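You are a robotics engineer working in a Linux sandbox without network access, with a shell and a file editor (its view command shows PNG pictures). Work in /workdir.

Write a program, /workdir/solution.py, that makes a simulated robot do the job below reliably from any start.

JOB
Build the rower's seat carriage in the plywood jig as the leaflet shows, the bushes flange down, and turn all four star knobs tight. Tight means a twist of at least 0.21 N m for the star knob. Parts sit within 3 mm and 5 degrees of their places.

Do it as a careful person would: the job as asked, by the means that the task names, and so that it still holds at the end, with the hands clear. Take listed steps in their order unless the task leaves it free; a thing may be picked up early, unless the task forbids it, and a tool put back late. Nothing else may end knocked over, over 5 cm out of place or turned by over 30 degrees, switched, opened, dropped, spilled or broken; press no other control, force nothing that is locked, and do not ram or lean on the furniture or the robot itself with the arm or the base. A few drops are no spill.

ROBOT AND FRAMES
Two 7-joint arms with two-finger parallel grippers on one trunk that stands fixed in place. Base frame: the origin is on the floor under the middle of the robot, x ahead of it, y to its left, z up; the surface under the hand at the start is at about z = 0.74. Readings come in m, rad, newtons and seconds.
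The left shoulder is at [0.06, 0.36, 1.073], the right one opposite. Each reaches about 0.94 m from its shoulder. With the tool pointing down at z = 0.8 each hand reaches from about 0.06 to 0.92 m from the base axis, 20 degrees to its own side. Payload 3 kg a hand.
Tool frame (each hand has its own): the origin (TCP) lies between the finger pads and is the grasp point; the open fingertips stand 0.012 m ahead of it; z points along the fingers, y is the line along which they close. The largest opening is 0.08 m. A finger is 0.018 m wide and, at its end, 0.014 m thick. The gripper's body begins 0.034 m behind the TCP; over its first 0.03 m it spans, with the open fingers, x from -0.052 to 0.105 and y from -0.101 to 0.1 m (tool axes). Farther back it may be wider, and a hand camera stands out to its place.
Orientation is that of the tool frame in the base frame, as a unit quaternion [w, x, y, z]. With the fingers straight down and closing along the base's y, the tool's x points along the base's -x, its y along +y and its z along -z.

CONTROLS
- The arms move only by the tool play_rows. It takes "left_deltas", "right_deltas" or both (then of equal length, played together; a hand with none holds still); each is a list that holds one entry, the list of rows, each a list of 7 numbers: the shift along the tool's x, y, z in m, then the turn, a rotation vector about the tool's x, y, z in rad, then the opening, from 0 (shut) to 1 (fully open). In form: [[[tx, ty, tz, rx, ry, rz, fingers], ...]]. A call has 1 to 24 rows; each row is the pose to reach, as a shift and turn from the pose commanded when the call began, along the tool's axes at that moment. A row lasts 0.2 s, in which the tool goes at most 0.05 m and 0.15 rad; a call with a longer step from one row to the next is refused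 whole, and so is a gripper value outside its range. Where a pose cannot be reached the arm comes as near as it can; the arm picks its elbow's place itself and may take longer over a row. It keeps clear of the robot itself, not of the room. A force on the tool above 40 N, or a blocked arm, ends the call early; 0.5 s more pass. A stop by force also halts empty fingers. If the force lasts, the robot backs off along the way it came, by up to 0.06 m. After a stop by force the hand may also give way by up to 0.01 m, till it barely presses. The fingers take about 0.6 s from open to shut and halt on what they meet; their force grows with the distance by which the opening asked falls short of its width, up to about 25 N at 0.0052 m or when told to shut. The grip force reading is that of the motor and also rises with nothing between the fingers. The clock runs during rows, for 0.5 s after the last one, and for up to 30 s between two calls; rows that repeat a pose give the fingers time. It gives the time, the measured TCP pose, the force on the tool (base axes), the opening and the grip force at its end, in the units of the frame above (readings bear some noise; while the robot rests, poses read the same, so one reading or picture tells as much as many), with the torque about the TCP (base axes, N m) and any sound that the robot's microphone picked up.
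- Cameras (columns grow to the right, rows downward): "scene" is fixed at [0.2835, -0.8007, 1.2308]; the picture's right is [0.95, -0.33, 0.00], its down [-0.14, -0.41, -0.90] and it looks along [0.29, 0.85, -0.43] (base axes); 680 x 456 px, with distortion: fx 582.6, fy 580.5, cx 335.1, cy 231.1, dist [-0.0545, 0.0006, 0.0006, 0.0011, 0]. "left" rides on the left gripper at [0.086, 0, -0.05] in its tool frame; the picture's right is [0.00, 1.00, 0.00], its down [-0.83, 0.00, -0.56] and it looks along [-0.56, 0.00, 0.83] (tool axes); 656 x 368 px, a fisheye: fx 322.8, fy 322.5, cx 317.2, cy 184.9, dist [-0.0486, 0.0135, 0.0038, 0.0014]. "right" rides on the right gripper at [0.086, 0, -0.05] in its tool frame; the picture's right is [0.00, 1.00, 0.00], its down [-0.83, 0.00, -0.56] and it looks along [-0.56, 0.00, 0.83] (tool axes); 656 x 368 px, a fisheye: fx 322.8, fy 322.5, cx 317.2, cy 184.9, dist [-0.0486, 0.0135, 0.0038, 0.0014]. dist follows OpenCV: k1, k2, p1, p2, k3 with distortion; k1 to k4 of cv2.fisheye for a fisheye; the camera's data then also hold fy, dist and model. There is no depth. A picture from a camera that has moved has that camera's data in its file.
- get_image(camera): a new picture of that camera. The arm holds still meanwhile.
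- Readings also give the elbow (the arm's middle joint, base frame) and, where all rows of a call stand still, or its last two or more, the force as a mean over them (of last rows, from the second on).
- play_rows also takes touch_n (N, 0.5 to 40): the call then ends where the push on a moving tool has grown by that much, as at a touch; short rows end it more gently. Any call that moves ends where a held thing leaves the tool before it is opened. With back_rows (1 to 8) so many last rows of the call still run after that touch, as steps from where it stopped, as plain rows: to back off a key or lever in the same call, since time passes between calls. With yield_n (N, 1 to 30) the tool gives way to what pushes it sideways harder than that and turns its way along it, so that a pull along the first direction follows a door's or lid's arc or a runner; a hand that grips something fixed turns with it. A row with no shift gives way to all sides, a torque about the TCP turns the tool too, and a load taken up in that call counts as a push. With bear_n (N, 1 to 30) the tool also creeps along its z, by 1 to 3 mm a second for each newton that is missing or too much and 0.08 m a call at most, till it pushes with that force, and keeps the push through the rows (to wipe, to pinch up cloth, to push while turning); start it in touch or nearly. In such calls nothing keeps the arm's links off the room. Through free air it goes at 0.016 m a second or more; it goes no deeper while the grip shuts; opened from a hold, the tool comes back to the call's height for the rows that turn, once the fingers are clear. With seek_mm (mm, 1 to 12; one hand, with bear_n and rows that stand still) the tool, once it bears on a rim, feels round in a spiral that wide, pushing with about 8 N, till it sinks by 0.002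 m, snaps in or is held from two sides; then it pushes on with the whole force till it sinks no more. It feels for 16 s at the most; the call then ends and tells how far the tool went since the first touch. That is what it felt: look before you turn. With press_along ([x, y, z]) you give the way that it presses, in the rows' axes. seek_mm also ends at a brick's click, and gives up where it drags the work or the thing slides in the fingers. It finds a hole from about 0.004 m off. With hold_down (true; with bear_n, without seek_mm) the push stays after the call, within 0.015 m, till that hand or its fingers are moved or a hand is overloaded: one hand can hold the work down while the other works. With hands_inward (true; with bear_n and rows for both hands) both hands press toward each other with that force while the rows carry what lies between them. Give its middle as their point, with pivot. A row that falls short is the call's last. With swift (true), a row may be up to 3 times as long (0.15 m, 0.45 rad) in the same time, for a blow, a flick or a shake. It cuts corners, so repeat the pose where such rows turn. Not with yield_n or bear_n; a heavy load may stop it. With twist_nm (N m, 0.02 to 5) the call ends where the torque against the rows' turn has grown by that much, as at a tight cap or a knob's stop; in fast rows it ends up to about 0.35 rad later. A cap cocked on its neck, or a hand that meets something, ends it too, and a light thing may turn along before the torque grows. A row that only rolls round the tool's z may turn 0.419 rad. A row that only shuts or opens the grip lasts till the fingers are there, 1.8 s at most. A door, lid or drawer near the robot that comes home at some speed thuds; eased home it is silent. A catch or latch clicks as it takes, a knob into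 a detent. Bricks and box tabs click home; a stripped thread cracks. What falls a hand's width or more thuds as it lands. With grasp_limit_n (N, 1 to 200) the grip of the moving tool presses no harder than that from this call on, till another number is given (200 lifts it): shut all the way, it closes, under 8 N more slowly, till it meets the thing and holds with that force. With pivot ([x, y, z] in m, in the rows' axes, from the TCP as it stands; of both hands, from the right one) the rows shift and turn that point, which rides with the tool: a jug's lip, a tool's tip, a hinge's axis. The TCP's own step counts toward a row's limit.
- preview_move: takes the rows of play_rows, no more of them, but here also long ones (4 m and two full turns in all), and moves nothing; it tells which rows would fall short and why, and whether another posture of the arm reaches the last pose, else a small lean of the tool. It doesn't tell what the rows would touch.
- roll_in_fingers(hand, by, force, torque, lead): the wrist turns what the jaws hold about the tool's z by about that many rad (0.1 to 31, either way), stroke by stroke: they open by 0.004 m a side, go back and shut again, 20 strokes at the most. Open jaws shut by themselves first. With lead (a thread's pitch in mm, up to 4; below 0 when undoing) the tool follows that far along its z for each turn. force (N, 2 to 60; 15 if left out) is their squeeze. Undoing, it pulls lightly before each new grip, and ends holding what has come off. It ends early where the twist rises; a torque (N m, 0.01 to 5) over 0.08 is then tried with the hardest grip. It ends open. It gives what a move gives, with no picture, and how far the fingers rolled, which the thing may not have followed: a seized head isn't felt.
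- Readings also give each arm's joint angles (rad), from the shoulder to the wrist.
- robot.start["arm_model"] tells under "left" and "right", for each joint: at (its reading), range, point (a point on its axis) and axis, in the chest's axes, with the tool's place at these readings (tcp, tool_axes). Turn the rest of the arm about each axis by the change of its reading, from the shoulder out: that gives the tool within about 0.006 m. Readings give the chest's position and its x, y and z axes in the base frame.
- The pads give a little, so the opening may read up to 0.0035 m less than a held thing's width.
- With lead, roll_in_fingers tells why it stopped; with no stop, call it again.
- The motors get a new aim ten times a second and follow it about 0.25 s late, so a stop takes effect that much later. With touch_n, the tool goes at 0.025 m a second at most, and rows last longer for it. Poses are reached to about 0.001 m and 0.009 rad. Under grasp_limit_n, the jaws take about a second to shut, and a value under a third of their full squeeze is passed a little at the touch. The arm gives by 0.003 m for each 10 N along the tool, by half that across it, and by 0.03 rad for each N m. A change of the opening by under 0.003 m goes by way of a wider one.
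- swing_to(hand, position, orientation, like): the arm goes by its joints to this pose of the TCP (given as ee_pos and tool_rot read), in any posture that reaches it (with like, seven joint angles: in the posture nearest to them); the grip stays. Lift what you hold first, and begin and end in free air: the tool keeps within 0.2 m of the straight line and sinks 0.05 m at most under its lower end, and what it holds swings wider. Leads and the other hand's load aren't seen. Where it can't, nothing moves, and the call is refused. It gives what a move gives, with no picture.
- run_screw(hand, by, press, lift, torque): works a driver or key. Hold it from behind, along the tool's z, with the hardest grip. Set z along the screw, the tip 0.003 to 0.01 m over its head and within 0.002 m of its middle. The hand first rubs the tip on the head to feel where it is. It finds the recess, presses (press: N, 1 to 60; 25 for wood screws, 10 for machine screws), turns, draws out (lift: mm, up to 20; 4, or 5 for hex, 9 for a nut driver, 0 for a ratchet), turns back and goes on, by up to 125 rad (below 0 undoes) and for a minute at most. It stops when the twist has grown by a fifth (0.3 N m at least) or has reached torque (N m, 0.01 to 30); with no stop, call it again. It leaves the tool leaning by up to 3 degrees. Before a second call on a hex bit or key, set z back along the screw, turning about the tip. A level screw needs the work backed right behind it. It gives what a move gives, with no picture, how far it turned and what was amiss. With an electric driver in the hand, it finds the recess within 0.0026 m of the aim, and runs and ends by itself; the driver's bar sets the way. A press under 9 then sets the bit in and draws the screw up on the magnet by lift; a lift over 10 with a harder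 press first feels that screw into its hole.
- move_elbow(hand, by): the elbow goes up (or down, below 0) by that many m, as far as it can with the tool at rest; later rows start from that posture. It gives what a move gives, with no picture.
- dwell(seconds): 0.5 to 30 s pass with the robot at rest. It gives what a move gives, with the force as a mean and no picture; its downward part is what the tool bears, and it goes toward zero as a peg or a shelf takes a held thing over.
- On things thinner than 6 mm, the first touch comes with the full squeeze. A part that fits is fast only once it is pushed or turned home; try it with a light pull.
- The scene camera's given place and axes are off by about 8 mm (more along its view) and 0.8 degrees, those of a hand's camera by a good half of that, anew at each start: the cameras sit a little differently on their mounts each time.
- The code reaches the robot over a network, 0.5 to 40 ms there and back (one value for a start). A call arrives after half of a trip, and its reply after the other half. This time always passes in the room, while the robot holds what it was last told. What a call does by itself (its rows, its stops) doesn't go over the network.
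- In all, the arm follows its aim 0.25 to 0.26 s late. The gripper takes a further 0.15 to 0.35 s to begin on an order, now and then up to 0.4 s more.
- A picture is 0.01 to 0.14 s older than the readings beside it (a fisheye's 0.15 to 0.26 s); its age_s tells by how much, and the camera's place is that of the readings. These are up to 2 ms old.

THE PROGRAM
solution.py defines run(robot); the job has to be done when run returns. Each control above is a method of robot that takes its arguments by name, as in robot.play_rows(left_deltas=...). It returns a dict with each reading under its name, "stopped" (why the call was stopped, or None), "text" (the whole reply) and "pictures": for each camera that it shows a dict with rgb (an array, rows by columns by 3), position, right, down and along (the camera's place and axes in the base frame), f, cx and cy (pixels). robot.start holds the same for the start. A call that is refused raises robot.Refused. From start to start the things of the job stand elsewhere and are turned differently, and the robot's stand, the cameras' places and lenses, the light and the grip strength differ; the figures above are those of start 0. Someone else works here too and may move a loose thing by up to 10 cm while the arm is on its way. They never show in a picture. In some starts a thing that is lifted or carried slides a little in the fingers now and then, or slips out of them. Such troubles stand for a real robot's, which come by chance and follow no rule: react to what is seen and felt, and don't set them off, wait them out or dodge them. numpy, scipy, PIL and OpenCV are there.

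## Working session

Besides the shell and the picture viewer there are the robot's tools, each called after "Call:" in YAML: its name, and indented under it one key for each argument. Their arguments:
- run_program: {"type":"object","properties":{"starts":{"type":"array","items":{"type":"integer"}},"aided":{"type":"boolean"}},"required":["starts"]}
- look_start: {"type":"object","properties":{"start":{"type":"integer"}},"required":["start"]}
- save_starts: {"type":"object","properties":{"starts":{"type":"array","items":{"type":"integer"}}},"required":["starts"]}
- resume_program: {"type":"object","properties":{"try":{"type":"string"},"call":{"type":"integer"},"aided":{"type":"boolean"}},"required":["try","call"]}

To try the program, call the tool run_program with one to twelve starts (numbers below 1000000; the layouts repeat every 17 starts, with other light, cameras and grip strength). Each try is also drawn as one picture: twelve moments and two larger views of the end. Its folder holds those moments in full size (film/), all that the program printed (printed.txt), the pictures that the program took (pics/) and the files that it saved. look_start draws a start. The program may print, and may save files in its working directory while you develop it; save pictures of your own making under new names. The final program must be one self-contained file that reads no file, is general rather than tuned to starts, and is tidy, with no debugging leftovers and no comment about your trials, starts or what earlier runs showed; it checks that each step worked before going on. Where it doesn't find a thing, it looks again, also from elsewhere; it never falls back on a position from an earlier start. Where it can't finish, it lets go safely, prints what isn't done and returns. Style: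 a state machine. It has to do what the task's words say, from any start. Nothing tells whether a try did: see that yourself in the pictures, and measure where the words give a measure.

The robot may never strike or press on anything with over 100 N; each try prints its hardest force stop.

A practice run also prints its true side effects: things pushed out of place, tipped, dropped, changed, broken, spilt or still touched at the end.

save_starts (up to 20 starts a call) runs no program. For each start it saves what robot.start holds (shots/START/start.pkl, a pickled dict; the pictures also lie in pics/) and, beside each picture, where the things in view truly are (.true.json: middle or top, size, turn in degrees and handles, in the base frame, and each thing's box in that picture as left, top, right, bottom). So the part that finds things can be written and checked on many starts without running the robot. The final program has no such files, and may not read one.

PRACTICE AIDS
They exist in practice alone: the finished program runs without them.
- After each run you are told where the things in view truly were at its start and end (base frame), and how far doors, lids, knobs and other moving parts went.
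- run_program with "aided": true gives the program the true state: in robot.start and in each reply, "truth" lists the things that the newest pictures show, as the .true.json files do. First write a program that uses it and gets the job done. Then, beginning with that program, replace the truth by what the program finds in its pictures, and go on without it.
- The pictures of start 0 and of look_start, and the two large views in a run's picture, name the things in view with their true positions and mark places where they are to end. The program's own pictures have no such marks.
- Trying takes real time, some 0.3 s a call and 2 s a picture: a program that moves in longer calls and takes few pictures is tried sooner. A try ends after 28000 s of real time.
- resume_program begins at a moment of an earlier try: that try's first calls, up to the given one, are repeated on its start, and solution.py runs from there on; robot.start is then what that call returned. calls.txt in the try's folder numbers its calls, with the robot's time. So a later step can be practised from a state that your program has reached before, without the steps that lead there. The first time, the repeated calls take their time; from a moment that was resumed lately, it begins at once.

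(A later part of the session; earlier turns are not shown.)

```bash
cd /workdir; cat src/m5*.py src/m6*.py
```

```text
# ---------------------------------------------------------------------------------------------
# Arms

class Kinematics:
    """One arm's chain of joints, to tell beforehand what it can reach and where its links go."""

    STRETCHED = 0.60
    MARGIN = 0.08

    def __init__(self, model, chest, side):
        self.side = side
        self.zero = np.array(model["at"])
        self.axes = unit(np.array(model["axis"])) @ chest.R.T
        self.points = chest.apply(np.array(model["point"]))
        self.tool = chest @ Pose(np.array(model["tcp"]), np.array(model["tool_axes"]).T)
        self.low, self.high = np.array(model["range"]).T + [[self.MARGIN], [-self.MARGIN]]
        self.low[3] = self.STRETCHED

    def forward(self, angles):
        """The tool's pose, and a point on each joint's axis with that axis."""
        R, p = np.eye(3), np.zeros(3)
        points, axes = np.empty((7, 3)), np.empty((7, 3))
        for i, change in enumerate(angles - self.zero):
            points[i], axes[i] = R @ self.points[i] + p, R @ self.axes[i]
            R = R @ turn(self.axes[i] * change)
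            p = points[i] - R @ self.points[i]
        return Pose(p, R) @ self.tool, points, axes

    def bearing(self, point):
        return np.arctan2(point[1] - self.points[0, 1], point[0] - self.points[0, 0])

    def yaw_and_lean(self, pose):
        """A tool orientation as a yaw, on the wrist's own branch, and a lean from straight down."""
        lean = swing(-Z, pose.R[:, 2])
        level = turn(-lean) @ pose.R @ DOWN
        middle = self.bearing(pose.p) + self.side * (self.low[6] + self.high[6]) / 2
        return wrap(np.arctan2(level[1, 0], level[0, 0]), middle), lean

    def within_length(self, pose):
        return np.linalg.norm(pose.backed(0.207).p - self.points[0]) < 0.81

    def solve(self, pose, angles=None):
        """Joint angles for the pose, from given ones or from the elbow-up posture, or None."""
        if not self.within_length(pose):
            return None
        if angles is None:
            bearing = self.bearing(pose.p)
            wrist = self.side * (self.yaw_and_lean(pose)[0] - bearing)
            angles = np.array([-self.side * bearing, 0.3, 0, 1.8, 0, 1.1, wrist])
        for _ in range(25):
            tool, points, axes = self.forward(angles)
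            error = np.r_[pose.p - tool.p, 0.3 * cv2.Rodrigues(pose.R @ tool.R.T)[0].ravel()]
            if np.linalg.norm(error) < 0.0005:
                return angles if np.all((self.low < angles) & (angles < self.high)) else None
            jacobian = np.vstack([np.cross(axes, tool.p - points).T, 0.3 * axes.T])
            step = jacobian.T @ np.linalg.solve(jacobian @ jacobian.T + 2e-4 * np.eye(6), error)
            angles = angles + step * min(1, 0.5 / np.abs(step).max())
        return None

    def links(self, angles):
        """Centres and radii of balls that hold the elbow, the forearm and the wrist."""
        tool, points, _ = self.forward(angles)
        forearm = np.linspace(points[3], points[5], 6)
        wrist = [(points[5] + points[6]) / 2, tool.backed(0.16).p, tool.backed(0.22).p]
        return np.vstack([forearm, wrist]), np.array([0.1] + [0.085] * 4 + [0.075, 0.06, 0.055, 0.06])

    def swivel(self, angles):
        """How far the elbow is turned out of the upright plane through shoulder and wrist."""
        points = self.forward(angles)[1]
        along, elbow = unit(points[5] - points[0]), points[3] - points[0]
        across = unit(np.cross(Z, along))
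        return np.arctan2(elbow @ across, elbow @ np.cross(along, across))

    def line(self, start, goal, step=0.04):
        """Evenly spaced poses from the start (left out) to the goal."""
        (yaw0, lean0), (yaw1, lean1) = self.yaw_and_lean(start), self.yaw_and_lean(goal)
        count = int(max(np.linalg.norm(goal.p - start.p) / step,
                        (abs(yaw1 - yaw0) + np.linalg.norm(lean1 - lean0)) / 0.14)) + 1
        return [Pose(start.p + share * (goal.p - start.p),
                     turn(lean0 + share * (lean1 - lean0)) @ tool_down(yaw0 + share * (yaw1 - yaw0)))
                for share in np.arange(1, count + 1) / count]


class Arm:
    """One arm with its gripper and camera. Its load is the held part, posed in the tool's frame."""

    def __init__(self, robot, hand):
        self.robot, self.hand, self.reply = robot, hand, robot.start
        chest = Pose(np.array(self.reply["chest position"]), np.array(self.reply["chest axes"]).T)
        self.kinematics = Kinematics(self.reply["arm_model"][hand], chest, SIDE[hand])
        self.park = Pose(np.array([0.36, 0.36 * SIDE[hand], 1.05]), DOWN)
        self.ready = Pose(np.array([0.6, 0.33 * SIDE[hand], 0.98]), DOWN)
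        self.camera = Camera()
        self.aim = self.pose
        self.asked = WIDEST
        self.load, self.load_width = None, 0.0

    @property
    def pose(self):
        w, *xyz = self.reply[f"{self.hand}_tool_rot"]
        return Pose(np.array(self.reply[f"{self.hand}_ee_pos"]), Rotation.from_quat([*xyz, w]).as_matrix())

    @property
    def angles(self):
        return np.array(self.reply[f"{self.hand}_joint angles"])

    @property
    def opening(self):
        return self.reply[f"{self.hand}_opening"]

    @property
    def holds_load(self):
        return self.load is not None and abs(self.opening - self.load_width) < 0.0045

    def distance_to(self, pose):
        return np.linalg.norm(self.pose.p - pose.p)

    def strain(self, pose):
        """A measure of how far a tool pose is turned from the one that suits this arm best."""
        return -np.trace(pose.R.T @ tool_down(-0.6 * SIDE[self.hand]))

    def call(self, control, **arguments):
        """Runs a control, and returns why it stopped if it did."""
        try:
            self.reply = getattr(self.robot, control)(**arguments)
        except self.robot.Refused as refusal:
            raise Trouble(f"the robot refused {control}: {refusal}") from refusal
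        return self.reply["stopped"] or ("out of reach" if "out of reach" in self.reply["text"] else None)

    def play(self, poses, **options):
        """Goes through the poses, and returns why it stopped short if it did."""
        for start in range(0, len(poses), 24):
            goals = poses[start:start + 24]
            steps = [self.aim.inverse() @ goal for goal in goals]
            rows = [np.r_[step.p, turn_vector(step.R), self.asked / WIDEST].tolist() for step in steps]
            stop = self.call("play_rows", **{f"{self.hand}_deltas": [rows]}, **options)
            if not stop and self.distance_to(goals[-1]) > 0.004: TRACE('off', (self.pose.p - goals[-1].p) * 1000, options)
            if stop:
                self.aim = Pose(self.pose.p, goals[-1].R) if "row's line" in stop else self.pose
            else:
                self.aim = goals[-1] if self.distance_to(goals[-1]) < 0.008 else self.pose
            self.aim = self.aim.squared()
            if self.load and not self.holds_load:
                raise Trouble(f"the {self.load.kind.name} left the fingers")
            if stop:
                return stop
        return None

    def move(self, *goals, step=0.04):
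        """Goes in straight lines through free air."""
        poses = [pose for start, goal in zip((self.aim, *goals), goals)
                 for pose in self.kinematics.line(start, goal, step)]
        stop = self.play(poses)
        if stop:
            raise Trouble(f"the {self.hand} arm stopped on its way: {stop}")

    def feel(self, goal, force=4.0, creep=0.0):
        """Goes slowly towards the goal, creeping at the end, until the tool touches something; tells whether it did."""
        bend = goal.moved(creep * unit(self.aim.p - goal.p))
        poses = self.kinematics.line(self.aim, bend, 0.004) + self.kinematics.line(bend, goal, 0.0015)
        return "force" in (self.play(poses, touch_n=force) or "")

    def seek(self):
        """Bears down on the load and feels round until it sinks in."""
        self.play([self.aim] * 4, bear_n=6, seek_mm=4, press_along=(-self.aim.R[2]).tolist())
        self.aim = self.pose

    def roll(self, torque):
        """Screws on what lies between the fingers for a while; tells whether the twist has risen."""
        self.load = None
        self.call("roll_in_fingers", hand=self.hand, by=31, force=15, torque=torque, lead=THREAD_PITCH * 1000)
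        self.aim, self.asked = self.pose, self.opening
        return "twist" in self.reply["text"]

    def twist(self, torque):
        """Turns the grip a little to the right; tells whether it met that torque."""
        turns = [self.aim @ Pose(np.zeros(3), turn(0.02 * i * Z)) for i in range(1, 16)]
        return "torque" in (self.play(turns, twist_nm=torque) or "")

    def raise_elbow(self, swivel=0.2):
        """Brings the elbow back up if it has wandered sideways, where the room's wall is."""
        if abs(self.kinematics.swivel(self.angles)) > swivel:
            TRACE('elbow', self.kinematics.swivel(self.angles), self.angles, self.pose.p, self.reply['clock'])
            self.call("move_elbow", hand=self.hand, by=0.1)
            TRACE('  now', self.kinematics.swivel(self.angles), self.angles, self.pose.p, self.reply['clock'])

    def rest(self):
        self.call("dwell", seconds=0.5)

    def settle(self, goal, tolerance=0.0005):
        """Takes out the error with which the joints came to rest near the goal."""
        for _ in range(3):
            self.rest()
            error = self.pose.inverse() @ goal
            askew = np.linalg.norm(turn_vector(error.R)) > 0.006
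            if np.linalg.norm(error.p) < tolerance and not askew:
                break
            self.aim = goal @ Pose(-0.8 * error.p, turn(-0.8 * askew * turn_vector(error.R)))
            self.move(goal)

    def open_to(self, width):
        self.load, self.asked = None, min(width, WIDEST)
        self.play([self.aim])

    def shut(self):
        self.asked = 0.0
        self.play([self.aim])

    def look(self):
        self.rest()
        picture = self.robot.get_image(camera=self.hand)["pictures"][self.hand]
        return View(picture, self.camera, self.pose.p, self.opening)
# ---------------------------------------------------------------------------------------------
# Planning

ROOMY, TIGHT = (0.012, 0.005, 0.002), (0.0, -0.002)
FINISHED_CARRIAGE = Shape(Solid(PLATE_OUTLINE, 0, 0.078, spacing=0.008),
                          *[Solid(circle(0.016, *at, corners=12), 0.078, 0.1, spacing=0.008) for at in STUDS])


def box(x0, x1, y0, y1, z0, z1):
    return Solid(rectangle(x0, x1, *sorted((y0, y1))), z0, z1, spacing=1.0)


WALLS = Shape(box(0.43, 0.6, -0.8, 0.8, -0.1, 1), box(-1.2, 0.6, 0.625, 0.8, -0.1, 1),
              box(-0.6, 0.6, -0.63, -0.9, -0.1, 0.05))
OTHER_ARM = {hand: Shape(box(-0.1, 0.46, -0.27 * side, -0.5 * side, 1.03, 1.5)) for hand, side in SIDE.items()}


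@dataclass
class Grip:
    """Where the fingers shut on a thing, how it then sits in the tool's frame, and its width there."""
    tool: Pose
    load: Thing
    width: float
    back: float

    @property
    def awkwardness(self):
        return self.tool.R[2, 2] + 0.003 * self.tool.R[0, 0] + 20 * self.back

    @property
    def fashion(self):
        """The same for all grips that hold the thing alike."""
        return (*self.load.pose.R.round(1).ravel(), *self.load.pose.p.round(2))


@dataclass
class Pick:
    """A grip that an arm can make, with the margin that the hand then keeps from other things."""
    arm: Arm
    thing: Thing
    grip: Grip
    margin: float
    for_mounting: bool

    @property
    def opening(self):
        return self.grip.width + 0.008 + self.margin


def first(options):
    return next(filter(None, options), None)


def hand_at(pose, opening):
    return Body(hand_shape(round(min(opening, WIDEST) * 1000)), pose)


def carried(load, tool):
    return Thing.of(load.kind, tool @ load.pose)


def clear(body, obstacles, margin):
    return all(body.gap(obstacle, margin) >= margin for obstacle in obstacles)


def grips_on(thing, for_mounting):
    """The grips with fairly level jaws that don't meet the thing's support, the least awkward first."""
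    kind, floor, grips = thing.kind, max(thing.bottom, TABLE_Z) + 0.002, []
    holds = [hold for hold in kind.holds if hold.mounts or not for_mounting]
    pitches, backs = ((0,), (0,)) if for_mounting else (np.radians(np.arange(-120, 121, 7.5)), (0, 0.004, 0.007))
    spin = np.arctan2(thing.pose.R[2, 1], thing.pose.R[2, 0]) if kind in ROUND else 0.0
    for symmetry, hold in product(kind.symmetries, holds):
        frame = thing.pose @ Pose(np.zeros(3), turn(spin * Z)) @ symmetry
        if abs((frame @ hold.tool).R[2, 1]) > (0.7 if kind.large else 0.25):
            continue
        for pitch in pitches:
            deep = frame @ hold.tool @ Pose(np.zeros(3), turn(pitch * Y))
            if deep.R[2, 2] < -0.2:
                least = max(0, floor - hand_at(deep, hold.width).bottom) / -deep.R[2, 2]
                for back in {max(least, back) for back in backs}:
                    if back < (0.003 if for_mounting else 0.0105):
                        tool = deep.backed(back)
                        grips.append(Grip(tool, Thing.of(kind, tool.inverse() @ frame), hold.width, back))
    return sorted(grips, key=lambda grip: grip.awkwardness)


def standing(load, width, up):
    """The load's pose when it stands on the origin with a direction up, or None if the hand is in the way."""
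    level = Thing.of(load.kind, Pose(np.zeros(3), turn(swing(up, Z))))
    pose = level.pose.moved(-level.middle * (1, 1, 0) - level.bottom * Z)
    return pose if hand_at(pose @ load.pose.inverse(), width + 0.014).bottom > 0.0015 else None


def ways_to_stand(kind):
    """Directions to point up, the best first, each with whether the next step must be assured."""
    return [(up, assured) for ups in (kind.stands[:1], kind.stands[1:]) for assured in (True, False) for up in ups]


def one_of_each_fashion(picks):
    seen = set()
    for pick in picks:
        if (pick.arm, pick.grip.fashion) not in seen:
            seen.add((pick.arm, pick.grip.fashion))
            yield pick


class Planner:
    """Finds grips, places and routes that the arms can reach without touching anything."""

    def __init__(self, scene, arms):
        self.scene, self.arms = scene, arms
        self.failures = []

    def obstacles(self, arm, without=None):
        room = [Body(WALLS, self.scene.jig.pose)] if self.scene.jig else []
        return self.scene.others(without) + room + [Body(OTHER_ARM[arm.hand], Pose(np.zeros(3)))]

    def passes(self, arm, poses, angles=None):
        """Whether the arm can go through the poses with its links clear of all that is tall."""
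        tall = [body for body in self.obstacles(arm) if body.shape.radius > 0.1]
        for pose in poses:
            angles = arm.kinematics.solve(pose, angles)
            if angles is None:
                return False
            centres, radii = arm.kinematics.links(angles)
            if (centres[:, 2] - radii).min() < TABLE_Z + 0.01 \
                    or any((body.distance(centres) - radii).min() < 0.005 for body in tall):
                return False
        return True

    def reaches(self, arm, poses):
        """Whether the arm passes the poses, and has not failed above or at one of them just before."""
        failed = any(other is arm and np.linalg.norm((pose.p - goal.p)[:2]) < 0.015 and np.trace(pose.R.T @ goal.R) > 2.9
                     for other, goal in self.failures for pose in poses)
        return not failed and self.passes(arm, poses)

    def route(self, arm, goal):
        """Waypoints that rise, cross at the lowest safe height and come down at the goal, or None."""
        start, obstacles = arm.aim, self.obstacles(arm)
        opening = arm.opening if arm.load else WIDEST
        straightened = [tool_down(arm.kinematics.yaw_and_lean(pose)[0]) for pose in (start, goal)]

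        def safe(a, b, margin, floor):
            bodies = (body for pose in arm.kinematics.line(a, b, 0.015)
                      for body in [hand_at(pose, opening)] + ([carried(arm.load, pose)] if arm.load else []))
            return all(body.bottom > TABLE_Z + floor and clear(body, obstacles, margin) for body in bodies)

        for (margin, floor), by_way_of, rise in product(((0.014, 0.058), (0.003, 0.003)), (None, (0.55, 0.2), (0.48, 0.3)),
                                                        (0, 0.09, 0.12, 0.15, 0.18, 0.22, 0.27)):
            stops = [pose.moved(max(0, TABLE_Z + rise - pose.p[2]) * Z) for pose in (start, goal)]
            if by_way_of:
                via = np.array([by_way_of[0], by_way_of[1] * SIDE[arm.hand], TABLE_Z + max(rise, 0.18)])
                stops[1:1] = [Pose(via, R) for R in (start.R, *straightened, goal.R)]
            legs = list(zip([start, *stops], [*stops, goal]))
            if all(safe(a, b, margin, floor) for a, b in legs[1:-1]) and safe(*legs[-1], margin / 3, 0.001) \
                    and self.passes(arm, [pose for leg in legs for pose in arm.kinematics.line(*leg)], arm.angles):
                return [b for a, b in legs if np.linalg.norm(a.p - b.p) + np.abs(a.R - b.R).max() > 1e-5]
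        return None

    def vantages(self, arm, point, yaw, distance=0.23):
        """Tool poses from which the arm's camera has the point before it, the nearest to a yaw first."""
        for away, pitch in product((0, 0.6, -0.6, 1.3, -1.3, 2.2, -2.2), (0.25, 0, -0.3, 0.6)):
            R = tool_down(yaw + away, pitch)
            pose = Pose(point - R @ CAMERA_MOUNT.apply(distance * Z), R)
            if self.reaches(arm, [pose]) and clear(hand_at(pose, WIDEST), self.obstacles(arm), 0.02):
                yield pose

    def picks(self, thing, grips, for_mounting, margins=ROOMY, arms=None, extra=()):
        """The picks that the arms can make of some grips, the roomiest first."""
        arms = arms or sorted(self.arms, key=lambda arm: np.linalg.norm(arm.park.p - thing.middle))
        for margin, arm in product(margins, arms):
            obstacles = [*self.obstacles(arm, thing), *extra]
            for grip in grips:
                pick, tool = Pick(arm, thing, grip, margin, for_mounting), grip.tool
                hands = (hand_at(tool.backed(back), pick.opening) for back in (0, 0.025, 0.05))
                if arm.kinematics.within_length(tool) and all(clear(hand, obstacles, margin) for hand in hands) \
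                        and clear(hand_at(tool, pick.opening), [thing], 0.002) \
                        and self.reaches(arm, [tool, tool.backed(0.06), tool.moved(0.06 * Z)]):
                    yield pick

    def again(self, pick):
        """The same pick on the thing as it is now known, or None if it has become much tighter."""
        def change(grip):
            step = grip.tool.inverse() @ pick.grip.tool
            return np.linalg.norm(step.p) + 0.1 * np.linalg.norm(turn_vector(step.R))

        margins = (*ROOMY, *TIGHT, -0.003)
        margins = margins[:margins.index(pick.margin) + 2]
        grips = [grip for grip in sorted(grips_on(pick.thing, pick.for_mounting), key=change)[:3] if change(grip) < 0.03]
        return first(first(self.picks(pick.thing, [grip], pick.for_mounting, margins, [pick.arm])) for grip in grips)

    def mounting(self, arm, load, width, slots, favourite=None, without=None):
        """A slot and the tool's pose with the load seated in it, or None."""
        slots = sorted(slots, key=lambda slot: (slot is not favourite, -SIDE[arm.hand] * slot.place[1] - slot.place[0]))
        obstacles = self.obstacles(arm, without)
        strays = [thing for thing in self.scene.others(without) if thing.kind in PARTS and not thing.mounted]
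        for margin, slot in product(ROOMY[1:], slots):
            place = self.scene.jig.pose @ Pose(slot.place)
            seats = [place @ symmetry @ load.pose.inverse() for symmetry in load.kind.symmetries]
            for seat in sorted(seats, key=arm.strain) if clear(Thing.of(load.kind, place), strays, 0.001) else ():
                if seat.R[2, 2] < -0.97 and self.reaches(arm, [seat, seat.moved(0.09 * Z)]) \
                        and clear(hand_at(seat, width + 0.01), obstacles, margin):
                    return slot, seat
        return None

    def direct(self, thing, slots, margins=ROOMY, extra=()):
        """A pick after which the same grip can mount the thing, or None."""
        picks = one_of_each_fashion(self.picks(thing, grips_on(thing, True), True, margins, extra=extra))
        return first(pick for pick in islice(picks, 30)
                     if self.mounting(pick.arm, pick.grip.load, pick.grip.width, slots, without=thing))

    def free_spots(self, near, without):
        """Spots on the bare table before the robot, away from all else, the handiest first."""
        spots = np.array([[x, y, TABLE_Z] for x, y in product(np.arange(0.42, 0.76, 0.04), np.arange(-0.4, 0.41, 0.04))])
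        room = np.min([thing.distance(spots + 0.01 * Z) for thing in self.scene.others(without)], axis=0)
        spots, room = spots[room > 0.045], room[room > 0.045]
        cost = (np.linalg.norm(spots[:, :2] - (0.52, 0), axis=1) + 0.4 * np.linalg.norm(spots - near, axis=1)
                - 4 * np.minimum(room, 0.12))
        chosen = []
        for spot in spots[cost.argsort()]:
            if all(np.linalg.norm(spot - other) > 0.06 for other in [near * (1, 1, 0) + TABLE_Z * Z, *chosen]):
                chosen.append(spot)
        return chosen[:16]

    def handy(self, thing, slots):
        """Whether the thing can be mounted from where it is or, if it lies, be set upright."""
        if thing.pose.R[2, 2] > 0.99:
            carriage = [Body(FINISHED_CARRIAGE, self.scene.jig.pose)] if thing.kind is KNOB else []
            return self.direct(thing, slots, extra=carriage) is not None
        return any(self.picks(thing, [grip for grip in grips_on(thing, False) if standing(grip.load, grip.width, Z)], False))

    def put_downs(self, arm, load, width, up, spots, slots=None, without=None):
        """Tool poses that stand the load on a spot. With slots, it must then be handy for them."""
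        stand = standing(load, width, up)
        obstacles = self.obstacles(arm, without)
        for spot in spots if stand else ():
            tools = [Pose(spot, turn(yaw * Z)) @ stand @ load.pose.inverse() for yaw in np.arange(16) * FULL / 16]
            tools = (tool for tool in sorted(tools, key=arm.strain)
                     if clear(carried(load, tool), obstacles, 0.02)
                     and all(clear(hand_at(tool.backed(back), width + 0.014), obstacles, 0.012) for back in (0, 0.05))
                     and self.reaches(arm, [tool, tool.backed(0.05), tool.moved(0.1 * Z)]))
            for tool in islice(tools, 1 if load.kind in ROUND and up is Z else 3):
                if slots is None or self.handy(carried(load, tool), slots):
                    yield tool

    def detour(self, thing, slots, margins):
        """A pick after which the thing can be put down in a better way or place, or None."""
        spots, grips = self.free_spots(thing.middle, thing), grips_on(thing, False)
        for up, assured in ways_to_stand(thing.kind):
            picks = self.picks(thing, [grip for grip in grips if standing(grip.load, grip.width, up)], False, margins)
            for pick in islice(one_of_each_fashion(picks), 8):
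                if any(self.put_downs(pick.arm, pick.grip.load, pick.grip.width, up, spots, slots if assured else None, thing)):
                    return pick
        return None
```

```bash
cd /workdir; cat src/m7*.py; cat dev/t12.py dev/t14.py dev/a13.py dev/drop.py dev/trace.py
```

```text
# ---------------------------------------------------------------------------------------------
# The job

TIGHTENING_TORQUE, PROOF_TORQUE = 0.32, 0.25
MOST_STEPS, MOST_TROUBLES, MOST_MISSES = 260, 20, 4


class Job:
    """The state machine. Each state is a method that returns the next one, or None at the end."""

    def __init__(self, robot):
        self.arms = [Arm(robot, hand) for hand in HANDS]
        self.scene = Scene()
        self.planner = Planner(self.scene, self.arms)
        self.slots = leaflet_steps()
        self.pick = self.slot = self.seat = None
        self.troubles = self.surveys = self.misses = 0
        self.unsure = False

    def run(self):
        state = self.find_jig
        for _ in range(MOST_STEPS):
            state = self.attempt(state)
            if state is None or self.troubles >= MOST_TROUBLES:
                break
        self.finish()

    def attempt(self, state):
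        try:
            return state()
        except Trouble as trouble:
            print(f"In {state.__name__}: {trouble}.")
            self.troubles += 1
            self.unsure = True
            return self.recover

    def finish(self):
        """Puts down what is still held, takes the hands away and reports."""
        self.attempt(self.withdraw)
        for _ in range(2):
            if self.arm.load:
                self.attempt(self.set_down)
        self.attempt(self.leave)
        undone = [slot.kind.name for slot in self.slots if not slot.done]
        print("Not done: " + ", ".join(undone) + "." if undone else "The seat carriage is built.")

    # Helpers

    def due(self):
        """The slots of the leaflet's present step that are not done."""
        undone = [slot for slot in self.slots if not slot.done]
        return [slot for slot in undone if slot.kind is undone[0].kind]

    def empty_slots(self, kind):
        return [slot for slot in self.slots if slot.kind is kind and not slot.part]

    def can_travel(self, arm, goal):
        return arm is not self.arm or self.planner.route(arm, goal) is not None

    def travel(self, arm, goal):
        """Takes an arm to a pose, after the other one has made way."""
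        if arm is not self.arm:
            self.travel(self.arm, self.arm.park)
            self.arm = arm
        arm.raise_elbow()
        route = self.planner.route(arm, goal)
        try:
            if route is None and goal is not arm.ready:
                TRACE('staging', arm.hand, goal.p)
                self.travel(arm, arm.ready)
                arm.raise_elbow(0.05)
                route = self.planner.route(arm, goal)
            if route is None:
                raise Trouble(f"the {arm.hand} arm has no clear way to {goal.p.round(3)}")
            arm.move(*route)
        except Trouble:
            if arm.holds_load or not arm.load:
                self.planner.failures.append((arm, goal))
            raise

    def view_from(self, arm, poses):
        """A list with the view from the first of the poses that the arm gets to, or an empty one."""
        pose = first(pose for pose in islice(poses, 3) if self.can_travel(arm, pose))
        if pose is None:
            return []
        self.travel(arm, pose)
        return [arm.look()]

    def load_slid(self):
        """Looks how the part sits in the fingers, and tells whether it has slid there."""
        arm = self.arm
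        view = arm.look()
        guesses = []
        for drop in np.arange(0, 0.021, 0.004):
            guess = carried(arm.load, view.tool.moved(-drop * Z))
            fit(guess, [view], [1e-5, 1e-5, 0.004, 1e-5, 1e-5, 1e-5], reaches=(8, 5, 3, 2, 1.5))
            guess.score = match(guess, [view])[0] - 5 * drop
            guesses.append(guess)
        part = max(guesses, key=lambda guess: guess.score)
        seen = view.tool.inverse() @ part.pose
        TRACE('load', view.tool.R @ (seen.apply(part.shape.middle) - arm.load.middle) * 1000, part.score)
        slid = part.score > FAINT and arm.load.strays(seen) > 0.0025
        if slid:
            arm.load.pose = seen
        return slid

    def withdraw(self):
        """Lifts the hand gently, clear of the studs if it is among them; what is stuck is let go."""
        arm = self.arm
        among_studs = self.scene.jig and np.linalg.norm((arm.aim.p - self.scene.jig.pose.p)[:2]) < 0.15
        above = arm.aim.moved(np.clip(TABLE_Z + 0.15 - arm.aim.p[2], 0, 0.15 if among_studs else 0.06) * Z)
        if arm.holds_load and not arm.feel(above, 10):
            return
        if not arm.asked:
            arm.open_to(arm.opening + 0.01)
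        arm.feel(above, 10)

    def leave(self):
        self.travel(self.arm, self.arm.park)

    # States

    def find_jig(self):
        """Looks for the jig from one place after another."""
        for arm in self.arms:
            arm.move(arm.park)
        for x, y in ((0.62, 0.04), (0.62, 0.16), (0.62, -0.08), (0.72, 0.04), (0.52, 0.04)):
            views = self.view_from(self.arm, self.planner.vantages(self.arm, np.array([x, y, TABLE_Z]), 0, 0.32))
            self.scene.search(JIG, JIG.rests, [(tile, views) for tile in tiles((x, y), 0.18, 0.24)], views, LIKELY)
            if self.scene.jig:
                return self.calibrate
        raise Trouble("the jig is not to be seen")

    def calibrate(self):
        """Finds how each camera sits on its mount, and the jig's exact place, from views all round it."""
        jig = self.scene.jig
        for arm in sorted(self.arms, key=lambda arm: arm is not self.arm):
            side, views = SIDE[arm.hand], []
            for yaw, pitch, x, y in ((0, 0.3, 0, 0), (0, 0, -0.02, 0.09), (0, 0, -0.02, -0.07), (0, -0.25, 0, 0),
                                     (0.8, 0.1, -0.02, 0.02), (-0.8, 0.1, 0, 0), (-1.6, 0, 0, 0),
                                     (-1.6, 0.1, -0.09, 0), (-2.4, 0.3, 0, 0), (-3.1, 0.35, 0, 0)):
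                R = tool_down(side * yaw, pitch)
                pose = Pose(jig.pose.p + (x, side * y, 0.025) - R @ CAMERA_MOUNT.apply(0.225 * Z), R)
                views += self.view_from(arm, [pose] if self.planner.reaches(arm, [pose]) else [])
            arm.camera.error = Pose(np.zeros(3))
            fit(jig, views, [0.01, 0.01, 0.001, 1e-4, 1e-4, 0.05], reaches=(20, 14, 10, 6, 4, 3, 2, 2, 1.5, 1.5),
                camera=arm.camera)
            TRACE('jig', jig.pose.p, turn_vector(jig.pose.R), match(jig, views), len(views))
            if match(jig, views)[0] < LIKELY:
                raise Trouble("the jig doesn't look the same from all sides")
        jig.mounted = True
        return self.survey

    def survey(self):
        """Looks over the whole table, each time from somewhat other places."""
        centre, views = self.scene.jig.pose.p, []
        shift = 0.03 * np.array([-(self.surveys % 2), (self.surveys + 1) % 3 - 1, 0])
        self.surveys += 1
        self.unsure = False
        for arm in sorted(self.arms, key=lambda arm: arm is not self.arm):
            for row, y in enumerate((0.09, 0.27, 0.43)):
                for x in (0.07, -0.1, -0.27)[::(-1) ** row]:
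                    poses = (Pose(centre + shift + (x - back, SIDE[arm.hand] * y, 0.25), tool_down(0, pitch))
                             for pitch, back in ((0.25, 0), (0.1, 0.03), (0, 0.06), (0, 0.1)))
                    views += self.view_from(arm, (pose for pose in poses if self.planner.reaches(arm, [pose])))
        self.scene.follow_jig(views)
        for slot in self.due():
            part = self.scene.at_slot(slot, best_views(views, centre[None], 6)[0])
            TRACE('slot', slot.kind.name, (part.pose.p - self.scene.jig.pose.apply(slot.place)) * 1000, part.score)
            self.scene.enter(slot, part)
        self.scene.update(views, centre + 0.015 * X, 0.36, 0.555)
        TRACE('survey', len(views), *[(t.kind.name, t.middle, t.score) for t in self.scene.things if t.score < 0.5 or t.pose.R[2, 2] < 0.9999], 'missing', [k.name for k in FIXTURES + PARTS if self.scene.missing(k)])
        return self.choose

    def choose(self):
        """Decides what to do next."""
        if self.unsure:
            return self.survey
        slots = self.due()
        if not slots:
            return None
        self.slot = first(slot for slot in slots if slot.part)
        if self.slot:
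            return self.regrip
        self.pick = self.rescue() or first(self.next_pick(slots, margins) for margins in (ROOMY, TIGHT))
        if self.pick:
            if not self.pick.for_mounting:
                del self.planner.failures[:1]
            return self.approach
        print(f"No {slots[0].kind.name} can be picked as things stand.")
        self.planner.failures.clear()
        self.misses += 1
        return self.survey if self.misses < MOST_MISSES else None

    def rescue(self):
        """A pick that moves a knob away while the carriage doesn't wall it in yet."""
        carriage, slots = Body(FINISHED_CARRIAGE, self.scene.jig.pose), self.empty_slots(KNOB)
        knobs = [knob for knob in self.scene.loose(KNOB) if self.empty_slots(COVER) and carriage.gap(knob, 0.1) < 0.1
                 and not self.planner.direct(knob, slots, extra=[carriage])]
        return first(self.planner.detour(knob, slots, margins) for margins in (ROOMY, TIGHT) for knob in knobs)

    def next_pick(self, slots, margins):
        """A pick that fills one of the slots, else one that sets a part up again or clears its neighbourhood."""
        things = sorted(self.scene.loose(slots[0].kind), key=lambda thing: np.linalg.norm(thing.middle - self.arm.aim.p))
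        neighbours = [other for thing in things for kind in PARTS for other in self.scene.loose(kind)
                      if other not in things and thing.gap(other, 0.08) < 0.08]
        return first(chain((self.planner.direct(thing, slots, margins) for thing in things),
                           (self.planner.detour(thing, self.empty_slots(thing.kind), margins) for thing in things + neighbours)))

    def approach(self):
        """Looks at the chosen thing from close by, and plans again with what shows."""
        arm, thing, tool = self.pick.arm, self.pick.thing, self.pick.grip.tool
        yaw = arm.kinematics.yaw_and_lean(tool)[0]
        views = self.view_from(arm, self.planner.vantages(arm, thing.anchor, yaw + 0.7 * np.sign(-0.8 * SIDE[arm.hand] - yaw)))
        self.travel(arm, tool.backed(0.06))
        views.append(arm.look())
        self.scene.update(views, thing.middle, 0.15, 0.15)
        TRACE('approach', thing.kind.name, thing.middle, thing.score, *[match(thing, [view], self.scene.others(thing))[0] for view in views])
        if self.scene.shown(thing, views[-1:]) and match(thing, views[-1:], self.scene.others(thing))[0] < 0.2:
            self.scene.update(views[-1:], thing.middle, 0.15, 0.15)
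        if thing not in self.scene.things:
            print(f"The {thing.kind.name} is no longer where it was.")
            return self.survey if self.scene.missing(thing.kind) else self.choose
        self.pick = self.planner.again(self.pick)
        return self.grasp if self.pick else self.choose

    def grasp(self):
        """Takes the thing and lifts it off the table."""
        pick, arm, tool = self.pick, self.arm, self.pick.grip.tool
        arm.open_to(pick.opening)
        arm.move(tool.backed(0.05))
        arm.settle(tool.backed(0.05), 0.0015)
        touched = arm.feel(tool, creep=0.008)
        if touched and arm.distance_to(tool) > 0.004:
            self.planner.failures.append((arm, tool))
            raise Trouble(f"the hand didn't get to the {pick.thing.kind.name}")
        arm.settle(tool.backed(arm.distance_to(tool) + 0.001) if touched else tool)
        error = (arm.pose.inverse() @ tool).p * (1, 0, 1)
        arm.shut()
        TRACE('grasp', arm.hand, arm.kinematics.yaw_and_lean(tool), 'margin', pick.margin, touched, error * 1000, arm.opening)
        if abs(arm.opening - pick.grip.width) > 0.004:
            self.planner.failures.append((arm, tool))
            raise Trouble(f"the fingers shut to {arm.opening:.3f} m, not on the {pick.thing.kind.name}")
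        self.scene.things.remove(pick.thing)
        arm.load, arm.load_width = Thing.of(pick.thing.kind, pick.grip.load.pose.moved(error)), arm.opening
        if arm.feel(arm.aim.moved(0.03 * Z), 12):
            arm.open_to(pick.opening)
            raise Trouble(f"the {pick.thing.kind.name} doesn't come away")
        return self.carry

    def carry(self):
        """Takes the part over its slot, if its turn has come and the grip suits."""
        arm, slots = self.arm, self.due()
        plan = arm.load.kind is slots[0].kind and self.planner.mounting(arm, arm.load, arm.load_width, slots, self.slot)
        if not plan:
            return self.set_down
        self.slot, self.seat = plan
        above = self.seat.moved((STUD_TOP - self.slot.place[2] + 0.022) * Z)
        self.travel(arm, above)
        arm.settle(above, 0.002)
        return self.carry if self.load_slid() else self.mount

    def mount(self):
        """Lowers the part onto its stud or dowels, feeling for them if it doesn't slip on by itself."""
        arm, slot, seat = self.arm, self.slot, self.seat
        before = seat.moved((slot.entry + 0.006) * Z)
        self.planner.failures.append((arm, seat))
        if arm.feel(before):
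            raise Trouble(f"the {slot.kind.name} met something above its place")
        arm.settle(before)
        arm.feel(seat.moved(-0.005 * Z))
        TRACE('felt', (arm.pose.p - seat.p) * 1000)
        if arm.pose.p[2] - seat.p[2] > 0.002:
            arm.seek()
            TRACE('sought', (arm.pose.p - seat.p) * 1000, arm.reply['stopped'] is not None)
        if slot.kind is not KNOB and 0.002 < arm.pose.p[2] - seat.p[2] < slot.entry - 0.003:
            arm.feel(arm.aim.moved((seat.p[2] - arm.aim.p[2] - 0.002) * Z), 10)
            TRACE('pushed', (arm.pose.p - seat.p) * 1000)
        offset = arm.pose.p - seat.p
        if slot.kind is KNOB:
            if not 0.003 < offset[2] < 0.012 or np.linalg.norm(offset[:2]) > 0.003:
                raise Trouble("the knob doesn't sit on its stud")
            return self.tighten
        if offset[2] > 0.006:
            raise Trouble(f"the {slot.kind.name} doesn't go home")
        arm.open_to(arm.load_width + 0.01)
        return self.inspect

    def regrip(self):
        """Brings the open fingers down round a knob that is on its stud but not known to be tight."""
        arm, knob, hold = self.arm, self.slot.part, KNOB.holds[0]
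        tool = min((knob.pose @ symmetry @ hold.tool for symmetry in KNOB.symmetries), key=arm.strain)
        self.seat = tool.moved((self.scene.jig.pose.apply(self.slot.place)[2] - knob.pose.p[2]) * Z)
        self.travel(arm, tool.backed(0.05))
        arm.open_to(hold.width + 0.016)
        if arm.feel(tool):
            raise Trouble("the hand didn't get round the knob")
        arm.settle(tool)
        return self.tighten

    def tighten(self):
        """Screws the knob down, and proves it tight with a twist of its own."""
        arm = self.arm
        for _ in range(6):
            risen = arm.roll(TIGHTENING_TORQUE)
            TRACE('roll', (arm.pose.p - self.seat.p) * 1000, [l for l in arm.reply['text'].split('\n') if not l.startswith(('clock', 'left_', 'right_', 'chest', 'stops so')) and 'joints allow' not in l])
            if risen or arm.pose.p[2] < self.seat.p[2] - 0.004:
                arm.shut()
                gripped = abs(arm.opening - KNOB.holds[0].width) < 0.005
                self.slot.tight = gripped and arm.twist(PROOF_TORQUE)
                TRACE('proof', arm.reply['stopped'], arm.reply[arm.hand + '_ft_torque'], arm.opening)
                if self.slot.tight or not gripped or not risen:
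                    break
        arm.open_to(0.04)
        if not self.slot.tight:
            raise Trouble("the knob doesn't get tight")
        return self.inspect

    def inspect(self):
        """Draws back from the slot and looks whether the part sits in it, in doubt from more sides."""
        arm, slot, jig = self.arm, self.slot, self.scene.jig
        arm.move(arm.aim.moved((jig.pose.p[2] + 0.13 - arm.aim.p[2]) * Z), step=0.015)
        arm.open_to(WIDEST)
        views = [arm.look()]
        for yaw in (0.5, -1.7, None):
            part = self.scene.at_slot(slot, views)
            TRACE('inspect', slot.kind.name, (part.pose.p - jig.pose.apply(slot.place)) * 1000, part.score)
            if yaw is None or part.score > SURE and self.scene.is_home(part, slot):
                break
            views += self.view_from(arm, self.planner.vantages(arm, part.middle, yaw * SIDE[arm.hand]))
        self.scene.enter(slot, part)
        if not slot.done:
            raise Trouble(f"the {slot.kind.name} is not in its place")
        self.planner.failures.clear()
        self.misses = 0
        return self.choose

    def set_down(self):
        """Stands the held part on a free spot, as fit for mounting as the grip allows, or else where it was."""
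        arm, kind = self.arm, self.arm.load.kind
        self.load_slid()
        spots = self.planner.free_spots(arm.aim.p, None)
        tools = chain(*(self.planner.put_downs(arm, arm.load, arm.load_width, up, spots, self.empty_slots(kind) if assured else None)
                        for up, assured in ways_to_stand(kind)))
        tool = first(tool for tool in islice(tools, 8) if self.can_travel(arm, tool.moved(0.03 * Z))) or self.pick.grip.tool
        TRACE('set down', kind.name, tool.p, arm.kinematics.yaw_and_lean(tool))
        self.travel(arm, tool.moved(0.03 * Z))
        arm.feel(tool.moved(-0.012 * Z), 3, creep=0.018)
        TRACE('touched', (arm.pose.p - tool.p) * 1000)
        thing = carried(arm.load, arm.pose)
        self.scene.things.append(thing)
        arm.open_to(arm.load_width + 0.014)
        arm.move(arm.aim.backed(0.05), step=0.01)
        arm.open_to(WIDEST)
        self.scene.update([arm.look()], thing.middle, 0.06, 0.06)
        return self.choose

    def recover(self):
        """Gets the hand clear after a trouble, and takes up the work from what it then finds."""
        if not (self.scene.jig and self.scene.jig.mounted):
            self.scene.things.clear()
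            return self.find_jig
        self.withdraw()
        if self.arm.load:
            return self.set_down
        self.arm.open_to(WIDEST)
        return self.survey


def run(robot):
    Job(robot).run()
from t5 import *
def load(run):
    L=pickle.load(open(f'/workdir/runs/{run}/log.pkl','rb')); return L
def job_at(run,i,n):
    L=load(run); job=mk(n); job.scene.things=[Thing(KINDS[k].shape,Pose(p,R),KINDS[k],s,m) for k,p,R,m,s in L[i]['things']]
    for s in job.slots: s.part=first(t for t in job.scene.things if t.mounted and job.scene.is_at(t,s))
    return job
def views(run,idx=None):
    L=load(run); fs=sorted((f for f in glob.glob(f'/workdir/runs/{run}/pics/*.png') if not os.path.basename(f).startswith('000')),key=lambda f:int(os.path.basename(f).split('_')[0]))
    assert len(fs)==len(L),(len(fs),len(L))
    cams={h:Camera() for h in HANDS}; vs={}
    first5={h:[i for i,d in enumerate(L) if d['cam']==h][:5] for h in HANDS}
    want=sorted(set(range(len(L)) if idx is None else idx(L) if callable(idx) else idx)|set(first5['left'])|set(first5['right']))
    for i in want:
        d=L[i]; d['rgb']=cv2.imread(fs[i])[...,::-1]; v=View(d,cams[d['cam']],np.array(d['tool'][0]),d['opening']); v.d=d; vs[i]=v
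    for h in HANDS: cams[h].error=Pose(*[d for d in L if d['cam']==h][-1]['err'])
    return L,vs
def scene_of(d):
    sc=Scene(); sc.things=[Thing(KINDS[k].shape,Pose(p,R),KINDS[k],s,m) for k,p,R,m,s in d['things']]; return sc
if __name__=='__main__':
    job=job_at('013_start19',100,2); pl=job.planner; a=job.arms[0]; jig=job.scene.jig
    for th in job.scene.loose(BUSH):
        print(jig.pose.local(th.pose.p),jig.pose.local(th.pose.apply(0.052*Z)),th.pose.R[:,2])
        res=[]
        for g in grips_on(th,False):
            obs=pl.obstacles(a,th); op=g.width+0.008
            gaps=[min((hand_at(g.tool.backed(b),op).gap(o,0.02),getattr(getattr(o,'kind',None),'name','x')) for o in obs) for b in (0,0.025)]
            st=[bool(standing(g.load,g.width,up)) for up in th.kind.stands]
            if any(st): res.append((round(min(gaps)[0]*1000,1),min(gaps)[1],round(g.back*1000,1),round(np.degrees(np.arccos(-g.tool.R[2,2]))),g.tool.R[:,0].round(1),g.load.pose.local(np.zeros(3)).round(3),st,[pl.reaches(a,[g.tool]) for a in job.arms],round(hand_at(g.tool,op).gap(th)*1000,1)))
        for r in sorted(res,key=lambda r:-r[0])[:15]: print('    ',r)
from t12 import *
def replay(run,a,n):
    L,vs=views(run,range(a,a+18)); assert all('survey' in L[i]['stack'] for i in range(a,a+18)),[L[i]['name'] for i in range(a-1,a+19)]
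    job=job_at(run,a+17,n); g=[vs[i] for i in range(a,a+18)]; sc=job.scene; old=list(sc.things); t=time.time()
    for s in job.slots: s.tight=True
    sc.update(g,sc.jig.pose.p+0.015*X,0.36,0.555); t=time.time()-t
    T=truth(g); out=[]
    for th in sc.things:
        if th.kind in PARTS and not th.mounted:
            c=[np.array(x['centre']) for x in T if KN.get(x['name']) is th.kind]; e=min((th.middle-x for x in c),key=np.linalg.norm) if c else np.full(3,np.nan)
            if th not in old or np.linalg.norm(e)>0.002: out.append((th.kind.name,th.middle.round(3).tolist(),th.pose.R[2].round(2).tolist(),round(float(th.score),2),(e*1000).round(1).tolist()))
    print(run,a,f'{t:.0f}s',out,'missing',[k.name for k in PARTS if sc.missing(k)],flush=True)
    t=time.time(); p=job.due() and first(job.next_pick(job.due(),m) for m in (ROOMY,TIGHT))
    print('    ',f'{time.time()-t:.0f}s','NONE' if not p else f'{p.thing.kind.name} {p.thing.middle} {p.arm.hand} mount {p.for_mounting} m{p.margin} w{p.grip.width} back {p.grip.back:.4f} tilt{np.degrees(np.arccos(min(1,-p.grip.tool.R[2,2]))):.0f}',flush=True)
    return job
if __name__=='__main__':
    for x in sys.argv[1:]:
        r,s,a=x.split(':'); replay(f'{r}_start{s}',int(a),2)
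from t12 import *
# collect groups of views that show a lying bush, with truth
cases=[]
for r in sorted(glob.glob('/workdir/runs/01[35]_*')):
    run=os.path.basename(r); L=load(run); groups=[]; i=0; seen=set()
    while i<len(L):
        tag='survey' if 'survey' in L[i]['stack'] else 'approach' if 'approach' in L[i]['stack'] else None; j=i+1
        if tag=='survey':
            while j<len(L) and j<i+18 and 'survey' in L[j]['stack']: j+=1
        elif tag=='approach' and L[i]['name']!='approach' and j<len(L) and L[j]['name']=='approach': j+=1
        if tag and j<len(L):
            T={(t['name'],tuple(t['centre'])):t for d in L[i:j] for t in d['truth']}
            for t in T.values():
                if t['name']=='flanged bush' and t['foot_top_z'][1]-t['foot_top_z'][0]<0.03:
                    c=np.array(t['centre']); key=(tag,tuple(c.round(2)))
                    if key not in seen and (tag=='survey' or np.linalg.norm((L[j-1]['tool'][0]-c))<0.085): seen.add(key); groups.append((tag,i,j,t))
        i=j
    for tag,i,j,t in groups:
        L2,vs=views(run,range(i,j)); c=np.array(t['centre']); g=best_views([vs[k] for k in range(i,j)],c[None],6)[0]; sc=scene_of(L[j])
        est=[x for x in sc.loose(BUSH) if np.linalg.norm(x.middle-c)<0.02]
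        if not est: est=[x for x in scene_of(L[j-1]).loose(BUSH) if np.linalg.norm(x.middle-c)<0.02]
        for x in est: 
            if x in sc.things: sc.things.remove(x)
        cases.append(dict(run=run,tag=tag,t=t,views=[(v.d,v.camera.greys,(v.camera.error.p,v.camera.error.R)) for v in g],things=[(x.kind.name,x.pose.p,x.pose.R,x.mounted,x.score) for x in sc.things],est=[(x.pose.p,x.pose.R,x.score) for x in est]))
        print(run,tag,i,c,t['yaw'],t['size'],[(((x.middle-c)*1000).round(1),x.pose.R[:,2].round(2),round(float(x.score),2)) for x in est],flush=True)
pickle.dump(cases,open('lying.pkl','wb'))
MOST_STEPS, MOST_TROUBLES = 400, 30
_DROPS={}
_move=Arm.move
def _move2(self,*goals,step=0.04):
    stack=[f.function for f in inspect.stack(0)[1:4]]
    if 'rng' not in _STATE:
        rng=_STATE['rng']=np.random.default_rng(int(abs(sum(self.robot.start['left_joint angles']))*1e4+self.robot.start['pictures']['left']['f']*100))
        for i in rng.choice(6,3,replace=False,p=[.25,.17,.12,.1,.24,.12]): _DROPS[PARTS[i]]=rng.integers(PARTS[i].count)
        TRACE('drops',{k.name:int(v) for k,v in _DROPS.items()})
    if self.load and stack[:2]==['travel','carry'] and self.load.kind in _DROPS:
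        k=self.load.kind; _DROPS[k]-=1
        if _DROPS[k]<0:
            del _DROPS[k]
            poses=[pose for start,goal in zip((self.aim,*goals),goals) for pose in self.kinematics.line(start,goal,step)]
            n=int(_STATE['rng'].integers(len(poses)//4,len(poses)))
            skip=max(0,n-18)
            if skip: self.play(poses[:skip])
            poses=poses[skip:n+3]; n-=skip
            steps=[self.aim.inverse()@g for g in poses]
            rows=[np.r_[s.p,turn_vector(s.R),0 if i<n-1 else min(1,(self.load_width+0.006)/WIDEST)].tolist() for i,s in enumerate(steps)]
            self.call('play_rows',**{f'{self.hand}_deltas':[rows]}); self.aim=poses[-1].squared()
            TRACE('DROP',k.name,poses[n].p)
            self.play([self.aim]*5)
    _move(self,*goals,step=step)
Arm.move=_move2
import time,pickle,inspect
np.set_printoptions(precision=4,suppress=True,linewidth=200)
_T0=time.time(); _LOG=[]; _STATE={}; _CALLS=[]
_LIMIT=4500
def TRACE(*a):
    def f(x):
        if isinstance(x,np.ndarray): return str(np.round(x,1 if np.abs(x).max()>3 else 3))
        if isinstance(x,float): return f'{x:.3g}'
        if isinstance(x,tuple): return '('+' '.join(map(f,x))+')'
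        return str(x)
    _STATE['out'].write(' '.join([f'[{time.time()-_T0:4.0f} v{len(_LOG)} c{len(_CALLS)}]',*map(f,a)])+'\n'); _STATE['out'].flush()
_print=print
def print(*a):
    TRACE('>>>',*a); _print(*a,flush=True)
class _Robot:
    def __init__(self,r): self.r=r; self.start=r.start; self.Refused=r.Refused
    def __getattr__(self,name):
        def call(**k):
            if time.time()-_T0>_LIMIT: raise SystemExit('watchdog')
            rec=dict(name=name,args=k,stack=[f.function for f in inspect.stack(0)[1:7]]); _CALLS.append(rec)
            r=getattr(self.r,name)(**k)
            rec.update({a:b for a,b in r.items() if a not in('pictures','arm_model','truth')})
            return r
        return call
def _look2(self):
    self.rest()
    r=self.robot.get_image(camera=self.hand); d=dict(r['pictures'][self.hand]); p=self.pose; del d['rgb']
    d.update(name=inspect.stack(0)[1].function,stack=[f.function for f in inspect.stack(0)[1:5]],cam=self.hand,tool=(p.p,p.R),opening=self.opening,truth=r.get('truth'),err=(self.camera.error.p,self.camera.error.R),
             load=(self.load.kind.name,self.load.pose.p,self.load.pose.R) if self.load else None,q=self.angles,call=len(_CALLS),
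             things=[(t.kind.name,t.pose.p,t.pose.R,t.mounted,t.score) for t in _STATE['job'].scene.things])
    _LOG.append(d)
    return View(r['pictures'][self.hand],self.camera,p.p,self.opening)
Arm.look=_look2
def run(robot):
    _STATE['out']=open('trace.txt','w')
    job=_STATE['job']=Job(_Robot(robot))
    try: job.run()
    finally:
        print('end',round(time.time()-_T0),job.arm.reply['clock'],'troubles',job.troubles)
        pickle.dump(_LOG,open('log.pkl','wb')); pickle.dump(_CALLS,open('calls.pkl','wb'))
```

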